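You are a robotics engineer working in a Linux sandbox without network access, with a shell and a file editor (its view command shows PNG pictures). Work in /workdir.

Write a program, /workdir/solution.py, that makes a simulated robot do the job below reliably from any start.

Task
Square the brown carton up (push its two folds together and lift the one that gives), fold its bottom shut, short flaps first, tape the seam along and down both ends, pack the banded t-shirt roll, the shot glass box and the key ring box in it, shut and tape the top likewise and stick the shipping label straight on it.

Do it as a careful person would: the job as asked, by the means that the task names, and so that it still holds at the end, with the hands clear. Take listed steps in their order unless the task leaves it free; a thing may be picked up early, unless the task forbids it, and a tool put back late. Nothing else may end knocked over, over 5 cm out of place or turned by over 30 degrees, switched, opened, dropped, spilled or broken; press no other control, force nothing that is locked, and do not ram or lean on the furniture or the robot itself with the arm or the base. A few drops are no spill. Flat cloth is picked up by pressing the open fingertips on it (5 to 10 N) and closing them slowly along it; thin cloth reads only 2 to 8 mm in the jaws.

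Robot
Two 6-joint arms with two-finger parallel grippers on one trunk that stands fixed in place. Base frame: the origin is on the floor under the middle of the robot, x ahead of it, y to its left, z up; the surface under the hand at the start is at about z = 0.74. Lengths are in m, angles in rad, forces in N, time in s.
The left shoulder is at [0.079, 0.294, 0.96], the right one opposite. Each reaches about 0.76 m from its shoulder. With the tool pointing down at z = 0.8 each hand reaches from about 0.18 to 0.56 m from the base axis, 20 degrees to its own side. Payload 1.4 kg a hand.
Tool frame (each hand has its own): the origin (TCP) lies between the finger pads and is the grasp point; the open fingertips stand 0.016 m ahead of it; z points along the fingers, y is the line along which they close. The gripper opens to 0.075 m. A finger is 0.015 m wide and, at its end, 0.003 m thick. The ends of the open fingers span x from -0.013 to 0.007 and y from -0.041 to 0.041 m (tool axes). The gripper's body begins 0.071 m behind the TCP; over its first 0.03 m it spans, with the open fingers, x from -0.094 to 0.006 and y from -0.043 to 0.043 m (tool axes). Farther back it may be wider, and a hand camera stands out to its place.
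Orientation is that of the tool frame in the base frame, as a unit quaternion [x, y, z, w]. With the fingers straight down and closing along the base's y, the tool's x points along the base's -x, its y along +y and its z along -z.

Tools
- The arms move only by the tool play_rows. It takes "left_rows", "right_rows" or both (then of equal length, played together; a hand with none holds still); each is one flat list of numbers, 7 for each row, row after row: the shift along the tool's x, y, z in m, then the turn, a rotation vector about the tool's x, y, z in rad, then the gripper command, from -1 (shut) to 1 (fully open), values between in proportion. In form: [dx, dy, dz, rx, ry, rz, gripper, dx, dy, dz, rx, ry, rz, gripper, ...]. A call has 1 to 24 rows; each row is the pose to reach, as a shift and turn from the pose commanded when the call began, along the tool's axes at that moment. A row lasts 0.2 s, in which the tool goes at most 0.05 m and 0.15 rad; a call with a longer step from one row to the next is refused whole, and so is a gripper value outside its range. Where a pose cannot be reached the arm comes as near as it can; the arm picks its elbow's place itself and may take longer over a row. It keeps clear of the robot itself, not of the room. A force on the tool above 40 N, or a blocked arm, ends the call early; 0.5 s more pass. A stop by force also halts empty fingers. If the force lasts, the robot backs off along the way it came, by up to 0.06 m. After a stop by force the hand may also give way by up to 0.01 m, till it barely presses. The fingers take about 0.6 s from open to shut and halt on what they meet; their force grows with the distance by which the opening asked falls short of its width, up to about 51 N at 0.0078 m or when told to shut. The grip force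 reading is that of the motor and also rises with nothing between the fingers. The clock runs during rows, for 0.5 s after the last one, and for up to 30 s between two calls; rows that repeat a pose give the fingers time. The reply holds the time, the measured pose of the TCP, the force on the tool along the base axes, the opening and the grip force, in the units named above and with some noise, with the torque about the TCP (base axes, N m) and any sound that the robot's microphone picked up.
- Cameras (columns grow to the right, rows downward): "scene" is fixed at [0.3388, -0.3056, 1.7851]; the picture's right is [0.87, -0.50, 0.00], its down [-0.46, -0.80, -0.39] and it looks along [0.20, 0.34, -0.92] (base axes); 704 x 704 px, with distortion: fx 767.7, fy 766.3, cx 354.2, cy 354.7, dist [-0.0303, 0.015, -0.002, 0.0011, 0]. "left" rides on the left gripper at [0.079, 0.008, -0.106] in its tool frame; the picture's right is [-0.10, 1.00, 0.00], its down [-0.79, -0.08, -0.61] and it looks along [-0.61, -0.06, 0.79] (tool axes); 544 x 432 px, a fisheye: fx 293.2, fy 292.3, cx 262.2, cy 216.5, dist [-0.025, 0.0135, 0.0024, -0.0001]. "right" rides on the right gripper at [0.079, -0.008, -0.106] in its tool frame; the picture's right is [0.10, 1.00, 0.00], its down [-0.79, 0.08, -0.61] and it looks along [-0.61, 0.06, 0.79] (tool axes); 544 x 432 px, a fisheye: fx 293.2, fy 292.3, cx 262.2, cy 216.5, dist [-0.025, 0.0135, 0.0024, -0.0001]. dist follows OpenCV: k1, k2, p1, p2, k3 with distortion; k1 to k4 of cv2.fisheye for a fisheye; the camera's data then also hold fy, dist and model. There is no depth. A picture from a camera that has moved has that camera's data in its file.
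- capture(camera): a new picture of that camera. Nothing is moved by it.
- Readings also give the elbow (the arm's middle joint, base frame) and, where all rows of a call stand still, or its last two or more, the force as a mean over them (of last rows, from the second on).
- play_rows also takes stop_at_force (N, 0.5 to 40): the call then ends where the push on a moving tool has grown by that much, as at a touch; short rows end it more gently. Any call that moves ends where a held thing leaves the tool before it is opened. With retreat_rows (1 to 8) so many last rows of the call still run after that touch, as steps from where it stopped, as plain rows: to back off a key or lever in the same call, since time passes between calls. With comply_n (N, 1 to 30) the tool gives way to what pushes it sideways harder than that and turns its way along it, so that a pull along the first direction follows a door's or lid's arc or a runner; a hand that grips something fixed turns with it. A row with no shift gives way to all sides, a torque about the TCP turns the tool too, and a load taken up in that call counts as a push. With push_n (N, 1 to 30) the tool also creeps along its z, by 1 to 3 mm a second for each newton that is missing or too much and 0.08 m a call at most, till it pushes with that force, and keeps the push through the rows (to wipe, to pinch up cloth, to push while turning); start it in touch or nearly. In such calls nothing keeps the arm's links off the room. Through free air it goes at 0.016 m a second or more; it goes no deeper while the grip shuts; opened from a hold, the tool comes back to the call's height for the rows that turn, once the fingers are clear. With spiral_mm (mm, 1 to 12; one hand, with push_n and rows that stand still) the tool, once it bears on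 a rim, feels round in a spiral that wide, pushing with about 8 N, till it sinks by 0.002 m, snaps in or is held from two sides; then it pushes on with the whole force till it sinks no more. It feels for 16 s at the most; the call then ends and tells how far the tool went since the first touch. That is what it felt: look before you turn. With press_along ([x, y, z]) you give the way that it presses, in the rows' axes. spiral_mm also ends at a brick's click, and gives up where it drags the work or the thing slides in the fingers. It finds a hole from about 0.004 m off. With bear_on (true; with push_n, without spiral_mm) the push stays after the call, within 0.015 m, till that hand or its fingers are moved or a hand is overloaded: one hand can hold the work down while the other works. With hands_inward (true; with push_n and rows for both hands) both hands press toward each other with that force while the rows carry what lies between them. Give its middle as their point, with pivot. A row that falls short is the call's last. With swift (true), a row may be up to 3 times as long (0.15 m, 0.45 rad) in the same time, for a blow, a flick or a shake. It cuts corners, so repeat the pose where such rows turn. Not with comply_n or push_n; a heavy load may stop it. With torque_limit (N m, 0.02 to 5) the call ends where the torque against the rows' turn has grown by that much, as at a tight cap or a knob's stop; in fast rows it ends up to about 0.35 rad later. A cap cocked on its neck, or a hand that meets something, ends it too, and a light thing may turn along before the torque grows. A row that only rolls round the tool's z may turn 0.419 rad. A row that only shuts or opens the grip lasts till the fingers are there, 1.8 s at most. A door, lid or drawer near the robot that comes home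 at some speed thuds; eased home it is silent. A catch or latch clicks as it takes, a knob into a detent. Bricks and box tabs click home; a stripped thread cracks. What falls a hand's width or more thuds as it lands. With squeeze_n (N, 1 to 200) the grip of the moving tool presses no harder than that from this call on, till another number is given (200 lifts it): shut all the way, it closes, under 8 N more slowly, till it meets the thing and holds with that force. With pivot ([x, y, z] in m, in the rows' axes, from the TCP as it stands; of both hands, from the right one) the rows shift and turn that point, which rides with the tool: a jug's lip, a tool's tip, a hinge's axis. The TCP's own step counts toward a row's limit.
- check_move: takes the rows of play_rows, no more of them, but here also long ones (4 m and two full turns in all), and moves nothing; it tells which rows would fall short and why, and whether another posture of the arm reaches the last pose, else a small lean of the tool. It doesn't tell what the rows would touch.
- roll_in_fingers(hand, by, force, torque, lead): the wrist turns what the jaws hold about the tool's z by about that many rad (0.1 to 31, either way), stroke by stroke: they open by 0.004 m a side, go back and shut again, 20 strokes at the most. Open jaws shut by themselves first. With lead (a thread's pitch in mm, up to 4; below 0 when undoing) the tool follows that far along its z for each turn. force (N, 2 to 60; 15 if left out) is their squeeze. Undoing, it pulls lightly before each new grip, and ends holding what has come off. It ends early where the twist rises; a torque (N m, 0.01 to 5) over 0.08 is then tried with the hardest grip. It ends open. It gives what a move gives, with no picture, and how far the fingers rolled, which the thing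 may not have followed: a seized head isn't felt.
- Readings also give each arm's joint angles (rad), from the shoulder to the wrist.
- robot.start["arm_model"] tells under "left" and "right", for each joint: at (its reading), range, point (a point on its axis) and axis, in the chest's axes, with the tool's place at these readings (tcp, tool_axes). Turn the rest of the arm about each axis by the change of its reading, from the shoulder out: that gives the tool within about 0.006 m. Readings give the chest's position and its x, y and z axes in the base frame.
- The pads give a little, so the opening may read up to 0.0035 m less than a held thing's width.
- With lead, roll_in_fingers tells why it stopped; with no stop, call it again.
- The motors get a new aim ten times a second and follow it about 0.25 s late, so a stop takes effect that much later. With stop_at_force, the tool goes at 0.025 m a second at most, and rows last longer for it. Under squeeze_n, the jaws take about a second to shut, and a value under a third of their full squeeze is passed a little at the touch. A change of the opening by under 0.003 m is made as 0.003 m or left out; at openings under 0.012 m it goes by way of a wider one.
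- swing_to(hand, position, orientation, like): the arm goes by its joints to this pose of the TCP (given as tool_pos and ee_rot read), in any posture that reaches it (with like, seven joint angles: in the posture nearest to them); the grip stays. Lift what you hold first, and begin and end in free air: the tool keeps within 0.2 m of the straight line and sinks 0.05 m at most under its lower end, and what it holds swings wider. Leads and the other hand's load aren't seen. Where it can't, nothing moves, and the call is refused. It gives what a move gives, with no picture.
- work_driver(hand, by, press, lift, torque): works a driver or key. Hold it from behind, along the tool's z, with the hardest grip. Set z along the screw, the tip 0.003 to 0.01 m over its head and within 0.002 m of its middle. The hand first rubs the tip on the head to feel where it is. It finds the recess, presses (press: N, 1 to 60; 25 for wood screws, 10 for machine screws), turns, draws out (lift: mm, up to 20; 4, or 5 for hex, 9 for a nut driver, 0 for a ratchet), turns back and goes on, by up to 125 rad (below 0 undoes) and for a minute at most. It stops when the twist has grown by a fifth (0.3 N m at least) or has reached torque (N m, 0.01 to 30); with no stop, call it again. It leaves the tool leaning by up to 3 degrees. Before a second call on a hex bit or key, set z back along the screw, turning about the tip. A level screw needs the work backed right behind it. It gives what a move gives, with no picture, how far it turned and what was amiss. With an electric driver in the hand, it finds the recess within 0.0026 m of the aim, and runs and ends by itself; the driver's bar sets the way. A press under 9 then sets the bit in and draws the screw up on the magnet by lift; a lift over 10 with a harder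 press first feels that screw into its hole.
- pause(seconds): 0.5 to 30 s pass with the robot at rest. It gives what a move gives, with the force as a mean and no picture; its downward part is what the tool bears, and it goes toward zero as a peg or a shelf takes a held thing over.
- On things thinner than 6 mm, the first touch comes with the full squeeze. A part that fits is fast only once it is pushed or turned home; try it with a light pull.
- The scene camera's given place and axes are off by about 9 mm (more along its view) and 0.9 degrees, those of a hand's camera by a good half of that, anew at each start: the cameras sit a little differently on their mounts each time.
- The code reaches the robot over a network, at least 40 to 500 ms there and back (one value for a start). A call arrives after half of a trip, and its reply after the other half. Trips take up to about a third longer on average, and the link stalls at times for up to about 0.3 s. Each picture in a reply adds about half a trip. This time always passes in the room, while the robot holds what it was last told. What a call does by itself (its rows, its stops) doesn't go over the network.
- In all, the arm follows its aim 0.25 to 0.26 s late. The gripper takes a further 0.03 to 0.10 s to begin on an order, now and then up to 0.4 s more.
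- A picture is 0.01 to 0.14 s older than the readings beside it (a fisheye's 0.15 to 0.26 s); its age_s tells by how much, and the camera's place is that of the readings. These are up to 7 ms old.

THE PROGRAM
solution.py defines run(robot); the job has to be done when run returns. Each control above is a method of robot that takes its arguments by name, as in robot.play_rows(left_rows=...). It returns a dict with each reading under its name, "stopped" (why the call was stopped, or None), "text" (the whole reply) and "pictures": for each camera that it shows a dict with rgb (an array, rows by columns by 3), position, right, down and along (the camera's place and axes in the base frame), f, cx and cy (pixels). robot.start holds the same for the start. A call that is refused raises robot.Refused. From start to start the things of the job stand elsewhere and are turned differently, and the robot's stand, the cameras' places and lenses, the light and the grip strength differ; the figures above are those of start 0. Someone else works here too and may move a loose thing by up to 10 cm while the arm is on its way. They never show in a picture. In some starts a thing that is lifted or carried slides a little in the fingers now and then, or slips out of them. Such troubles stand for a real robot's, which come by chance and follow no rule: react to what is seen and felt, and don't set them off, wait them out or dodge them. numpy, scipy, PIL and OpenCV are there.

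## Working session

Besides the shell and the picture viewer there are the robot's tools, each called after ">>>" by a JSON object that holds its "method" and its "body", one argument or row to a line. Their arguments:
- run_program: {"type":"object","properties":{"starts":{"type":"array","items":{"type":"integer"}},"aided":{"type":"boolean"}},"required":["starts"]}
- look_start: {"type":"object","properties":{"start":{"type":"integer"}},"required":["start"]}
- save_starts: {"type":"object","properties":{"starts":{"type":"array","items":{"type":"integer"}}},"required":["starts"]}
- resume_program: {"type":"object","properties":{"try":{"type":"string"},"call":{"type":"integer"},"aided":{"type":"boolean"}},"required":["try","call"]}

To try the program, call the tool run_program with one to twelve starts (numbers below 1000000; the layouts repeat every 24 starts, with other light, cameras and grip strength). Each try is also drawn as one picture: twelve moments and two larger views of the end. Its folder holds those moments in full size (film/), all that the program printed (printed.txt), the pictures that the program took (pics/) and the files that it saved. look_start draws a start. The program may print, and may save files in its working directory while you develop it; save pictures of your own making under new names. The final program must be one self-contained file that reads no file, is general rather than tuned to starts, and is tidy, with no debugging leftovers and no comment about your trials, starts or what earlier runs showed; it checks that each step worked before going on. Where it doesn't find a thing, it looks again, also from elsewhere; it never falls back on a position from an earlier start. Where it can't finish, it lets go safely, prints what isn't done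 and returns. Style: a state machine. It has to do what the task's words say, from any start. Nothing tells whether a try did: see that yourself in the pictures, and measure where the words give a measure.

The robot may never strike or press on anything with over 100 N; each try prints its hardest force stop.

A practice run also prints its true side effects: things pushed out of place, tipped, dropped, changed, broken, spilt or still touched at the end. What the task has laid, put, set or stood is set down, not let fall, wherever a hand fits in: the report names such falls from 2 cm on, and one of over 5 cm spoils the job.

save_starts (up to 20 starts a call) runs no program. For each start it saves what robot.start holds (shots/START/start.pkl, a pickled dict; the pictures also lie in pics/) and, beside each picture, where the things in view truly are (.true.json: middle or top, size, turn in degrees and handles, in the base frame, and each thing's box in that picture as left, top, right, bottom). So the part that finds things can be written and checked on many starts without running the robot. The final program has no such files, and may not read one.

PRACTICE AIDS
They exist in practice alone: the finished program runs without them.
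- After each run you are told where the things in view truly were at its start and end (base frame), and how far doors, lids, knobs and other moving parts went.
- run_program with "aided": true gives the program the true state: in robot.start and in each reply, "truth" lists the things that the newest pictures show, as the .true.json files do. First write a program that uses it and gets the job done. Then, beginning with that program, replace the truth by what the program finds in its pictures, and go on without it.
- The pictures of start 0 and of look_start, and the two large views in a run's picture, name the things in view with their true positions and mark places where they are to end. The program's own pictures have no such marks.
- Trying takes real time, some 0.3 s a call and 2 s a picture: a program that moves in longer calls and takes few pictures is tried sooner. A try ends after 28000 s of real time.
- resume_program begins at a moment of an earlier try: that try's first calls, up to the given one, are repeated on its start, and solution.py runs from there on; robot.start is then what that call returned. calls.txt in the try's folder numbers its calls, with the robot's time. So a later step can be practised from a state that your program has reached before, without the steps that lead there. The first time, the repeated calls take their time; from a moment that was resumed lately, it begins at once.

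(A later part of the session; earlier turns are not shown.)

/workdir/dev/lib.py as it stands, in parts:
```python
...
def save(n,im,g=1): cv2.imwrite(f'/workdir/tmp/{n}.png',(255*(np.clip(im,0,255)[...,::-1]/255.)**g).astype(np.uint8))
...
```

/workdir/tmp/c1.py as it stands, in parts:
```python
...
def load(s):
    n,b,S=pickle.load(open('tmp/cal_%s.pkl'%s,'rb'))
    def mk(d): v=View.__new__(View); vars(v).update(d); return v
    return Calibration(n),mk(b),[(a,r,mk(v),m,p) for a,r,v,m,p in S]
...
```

View /workdir/tmp/proof_a.png

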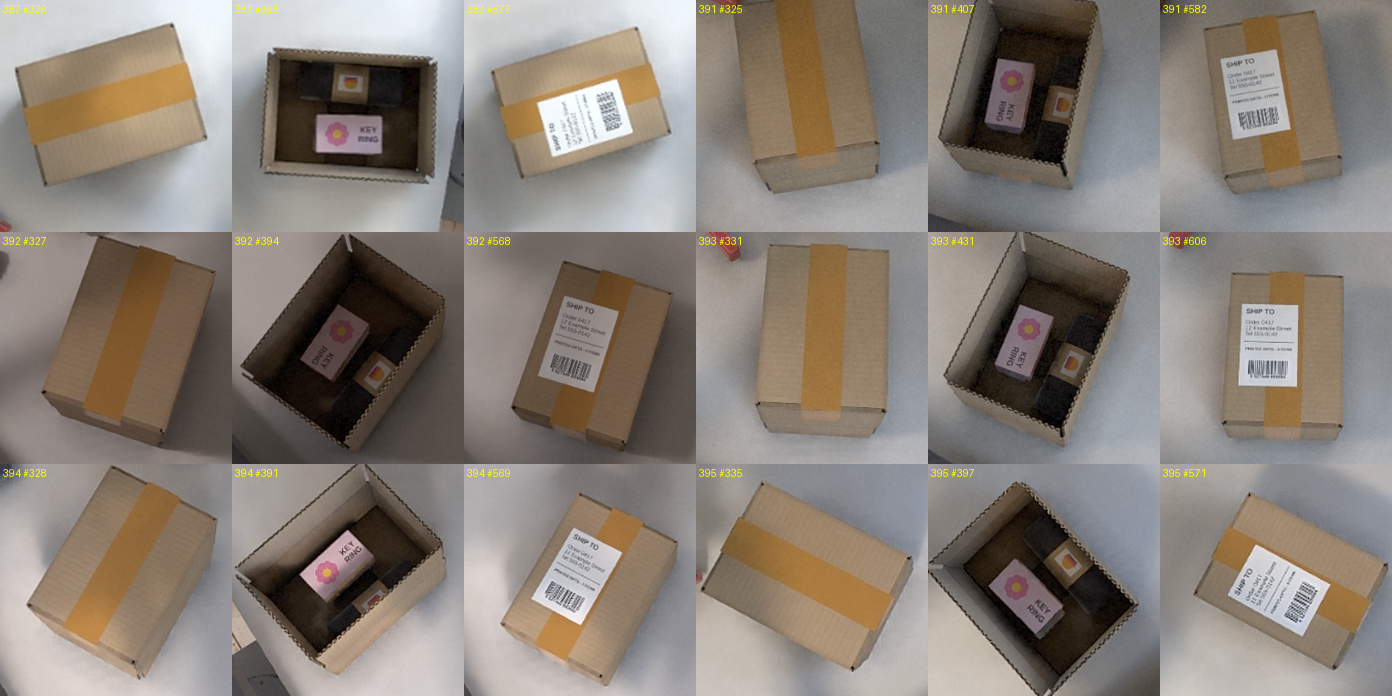

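View /workdir/tmp/proof_b.png

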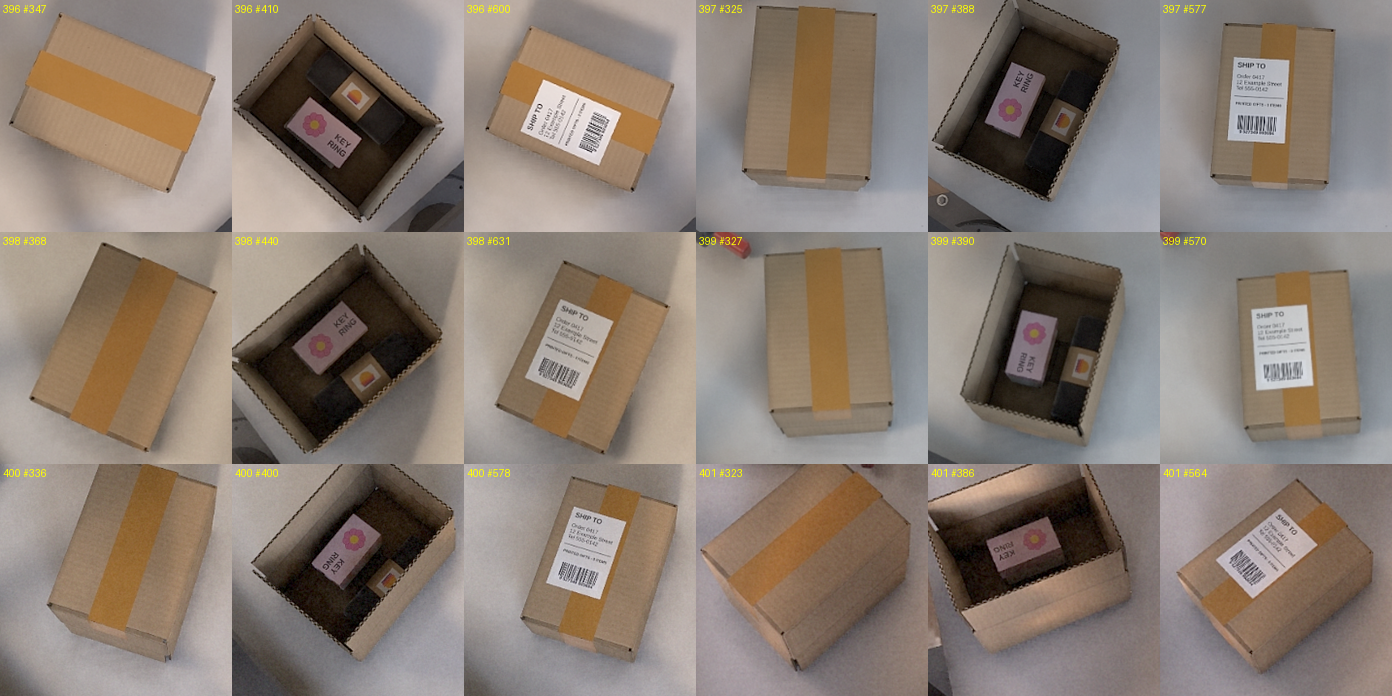

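```bash
cd /workdir; python - <<'E'
import glob, json, os, re, numpy as np
from PIL import Image, ImageDraw
def crop(f, p, half, size):
    c = json.load(open(f[:-4] + '.json'))
    d = np.array(p) - c['position']; z = d @ c['along']
    fx = c.get('f', c.get('fx'))
    u, v = c['cx'] + fx * (d @ c['right']) / z, c['cy'] + fx * (d @ c['down']) / z
    r = fx * half / z
    return Image.open(f).convert('RGB').crop((int(u - r), int(v - r), int(u + r), int(v + r))).resize((size, size), Image.LANCZOS).point(lambda x: int(255 * (x / 255) ** 0.6))
S = [387, *range(391, 402)]
W = Image.new('RGB', (6 * 230, 2 * 230)); E = Image.new('RGB', (4 * 345, 3 * 345))
for i, s in enumerate(S):
    fs = sorted(glob.glob(f'runs/142_start{s}/pics/*.png'))
    k = ''.join(os.path.basename(f).split('_')[1][0] for f in fs); n = [int(os.path.basename(f)[:3]) for f in fs]
    strokes = [m for m in re.finditer('l{4,}', k) if n[m.start()] > 200 and n[m.end() - 1] - n[m.start()] > 14]
    last = max(j for j in range(len(k)) if k[j] == 'r' and strokes[0].end() < j < strokes[-1].start())
    j = max(j for j in range(last) if k[j] == 's')
    im = crop(fs[j], (0.35, 0.025, 0.8), 0.17, 230); ImageDraw.Draw(im).text((3, 3), f'{s} #{n[j]}', fill=(255, 255, 0)); W.paste(im, (i % 6 * 230, i // 6 * 230))
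    j = max(j for j in range(len(k)) if k[j] == 's')
    im = Image.open(fs[j]).convert('RGB').resize((345, 345), Image.LANCZOS); ImageDraw.Draw(im).text((3, 3), f'{s} #{n[j]}', fill=(255, 255, 0)); E.paste(im, (i % 4 * 345, i // 4 * 345))
W.save('tmp/proof_c.png'); E.save('tmp/proof_d.png')
E
echo "--- leftovers:"; grep -nE "\bopen\(|note\(|[^_]check\(|truth|pickle|imwrite|\.save\(|np\.load|TODO|DEBUG|os\.|sys\.|start [0-9]|trial|earlier run" solution.py; echo "--- imports/prints:"; grep -nE "^(import|from) |print\(" solution.py; echo "--- comments:"; grep -nE "^\s*#" solution.py | grep -v -- "-----" | cut -c1-190
```

```text
--- leftovers:
--- imports/prints:
6:import itertools
7:import re
8:from collections import Counter, namedtuple
9:from contextlib import suppress
10:from dataclasses import dataclass, replace
12:import cv2
13:import numpy as np
14:from scipy.optimize import least_squares
15:from scipy.spatial import KDTree
16:from scipy.spatial.transform import Rotation
1665:                print(f"{self.state}: {trouble}")
1668:                    print("Not done: " + "; ".join(self.STEPS[self.steps_done:]))
2328:            print(f"The label is {abs(yaw_of(error)):.0f} degrees askew.")
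--- comments:
584:# The gun's frame is in the middle of its handle, with x toward the head and z up while it lies on its side.
592:# The label's frame is in its middle, with x away from the end that overhangs the feeder.
990:        # Edges that fall on the same line in the picture share its worth.
1112:# Patches that are easy to know again, as (x, y, height, half length, half width) in mm in the thing's frame.
1159:            # However the joints are off, the tool is about where it is read while it points down ahead of its shoulder.
1455:# Joint angles at which a hand's camera sees the table from many sides.
1464:# The way (x, y, z, yaw) of the axis that the carton swings about: up till it hangs, then down as it rolls off its far edge.
1587:        # The hanging gun strains the wrist. So the way down ends with a small rise and the push with a lean, which let friction bear a part.
```

View /workdir/tmp/proof_c.png

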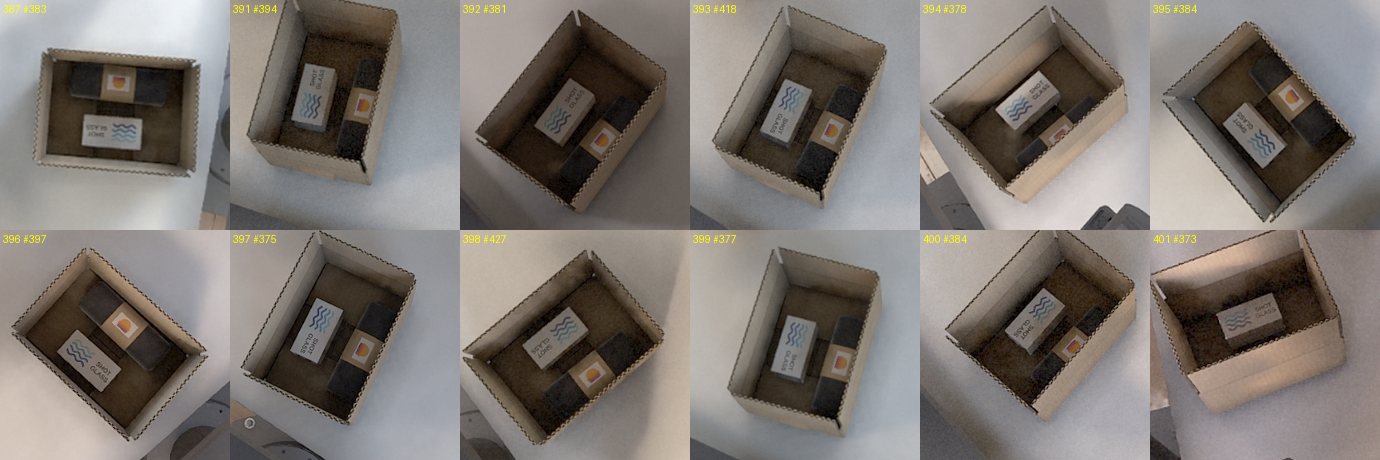

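View /workdir/tmp/proof_d.png

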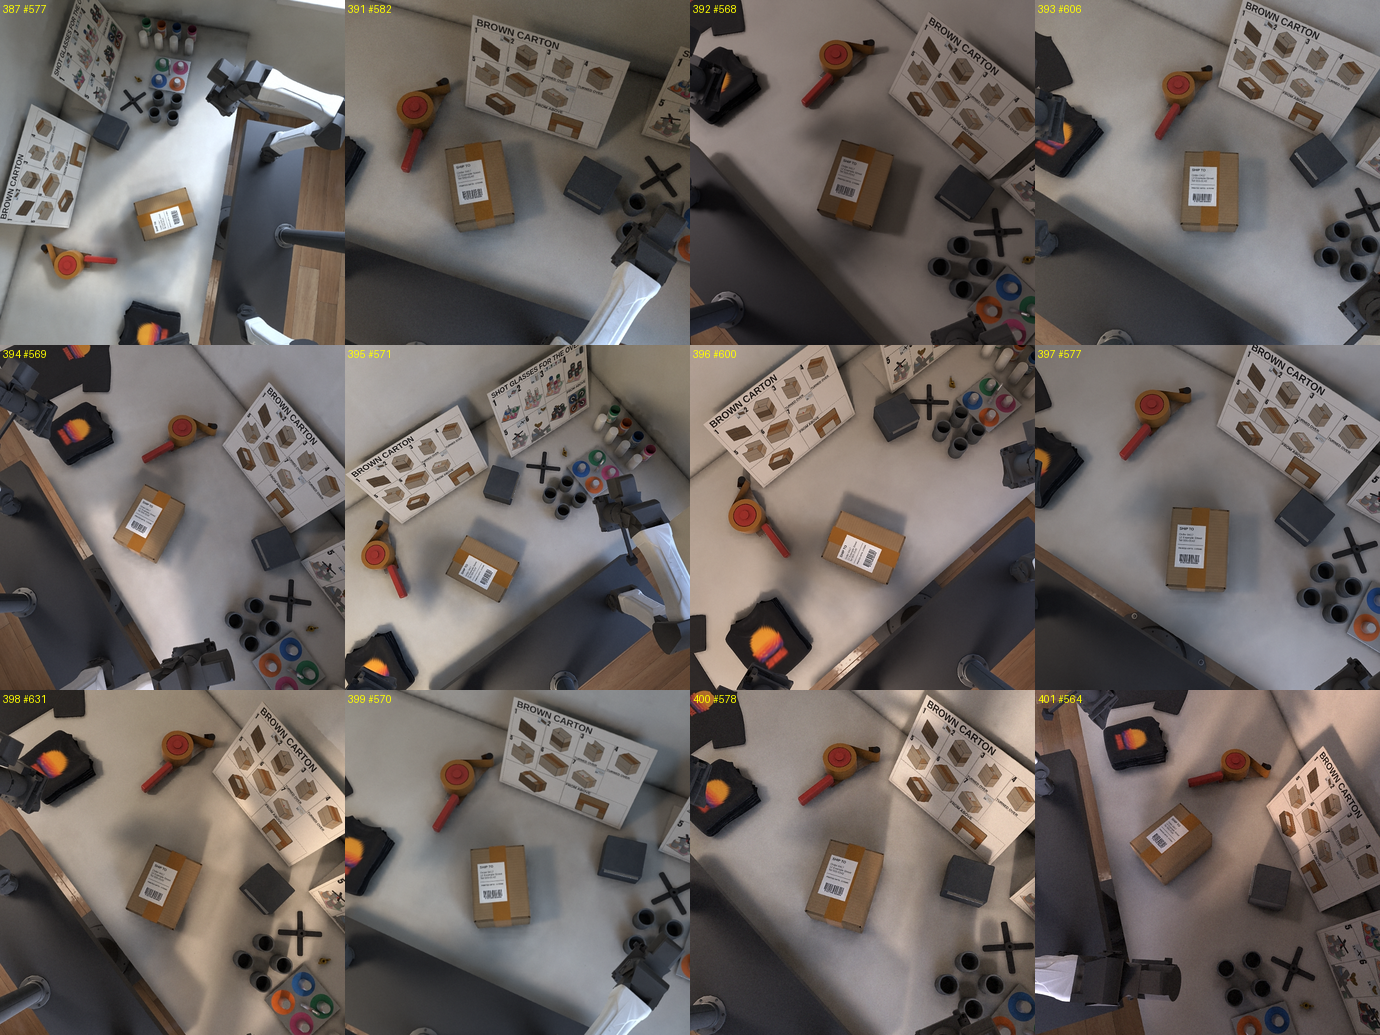

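```bash
cd /workdir; python - <<'E'
import glob, os
from PIL import Image, ImageDraw
fs = [f for f in sorted(glob.glob('runs/142_start401/pics/*.png')) if 345 <= int(os.path.basename(f)[:3]) <= 425][:12]
W = Image.new('RGB', (4 * 340, 3 * 290))
for i, f in enumerate(fs):
    im = Image.open(f).convert('RGB').resize((340, 290), Image.LANCZOS).point(lambda x: int(255 * (x / 255) ** 0.6))
    ImageDraw.Draw(im).text((3, 3), os.path.basename(f), fill=(255, 255, 0)); W.paste(im, (i % 4 * 340, i // 4 * 290))
W.save('tmp/proof_e.png')
E
cmp solution.py tmp/release_142.py && echo "solution.py is the tested file"
```

```text
solution.py is the tested file
```

View /workdir/tmp/proof_e.png

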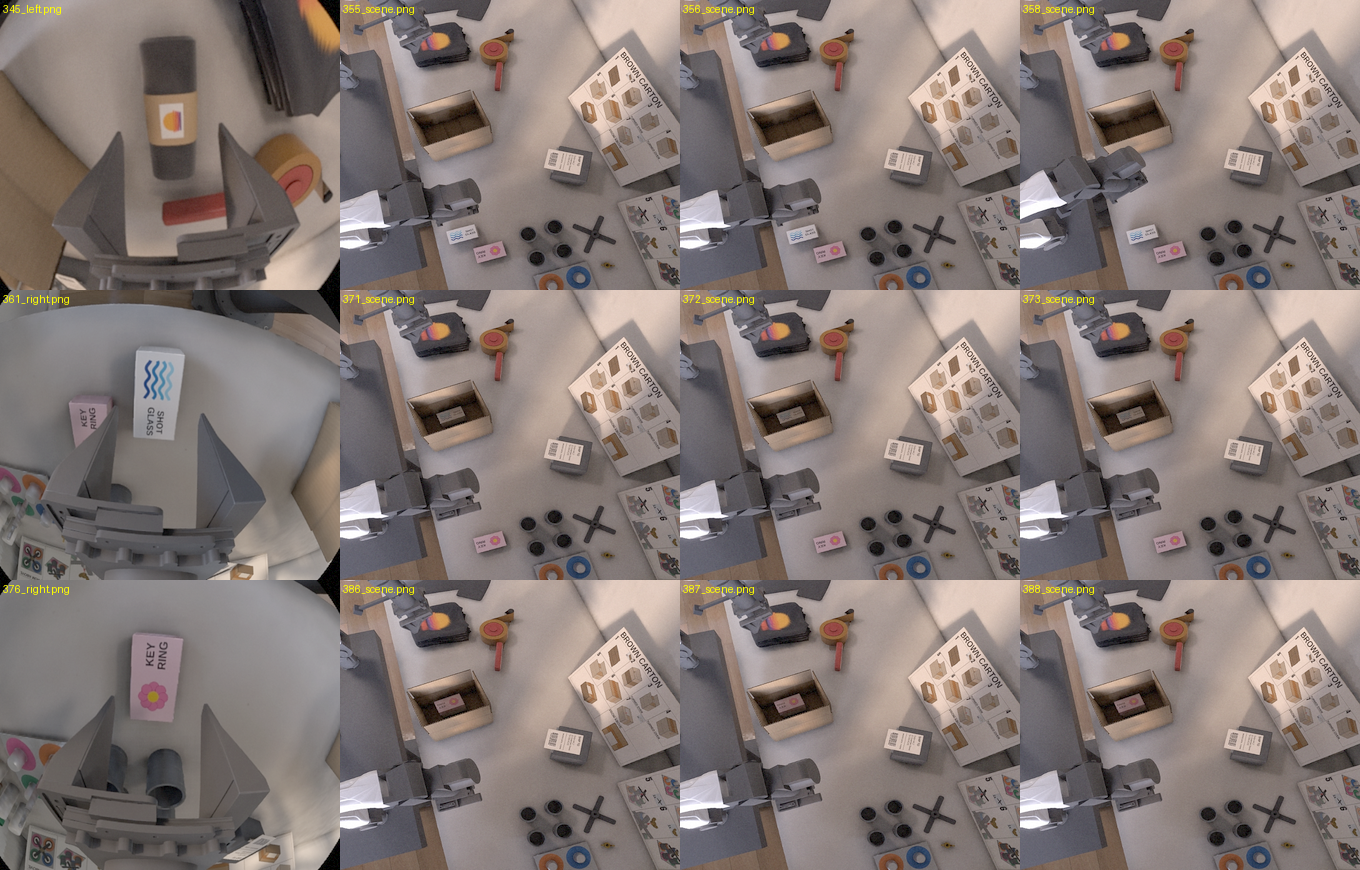

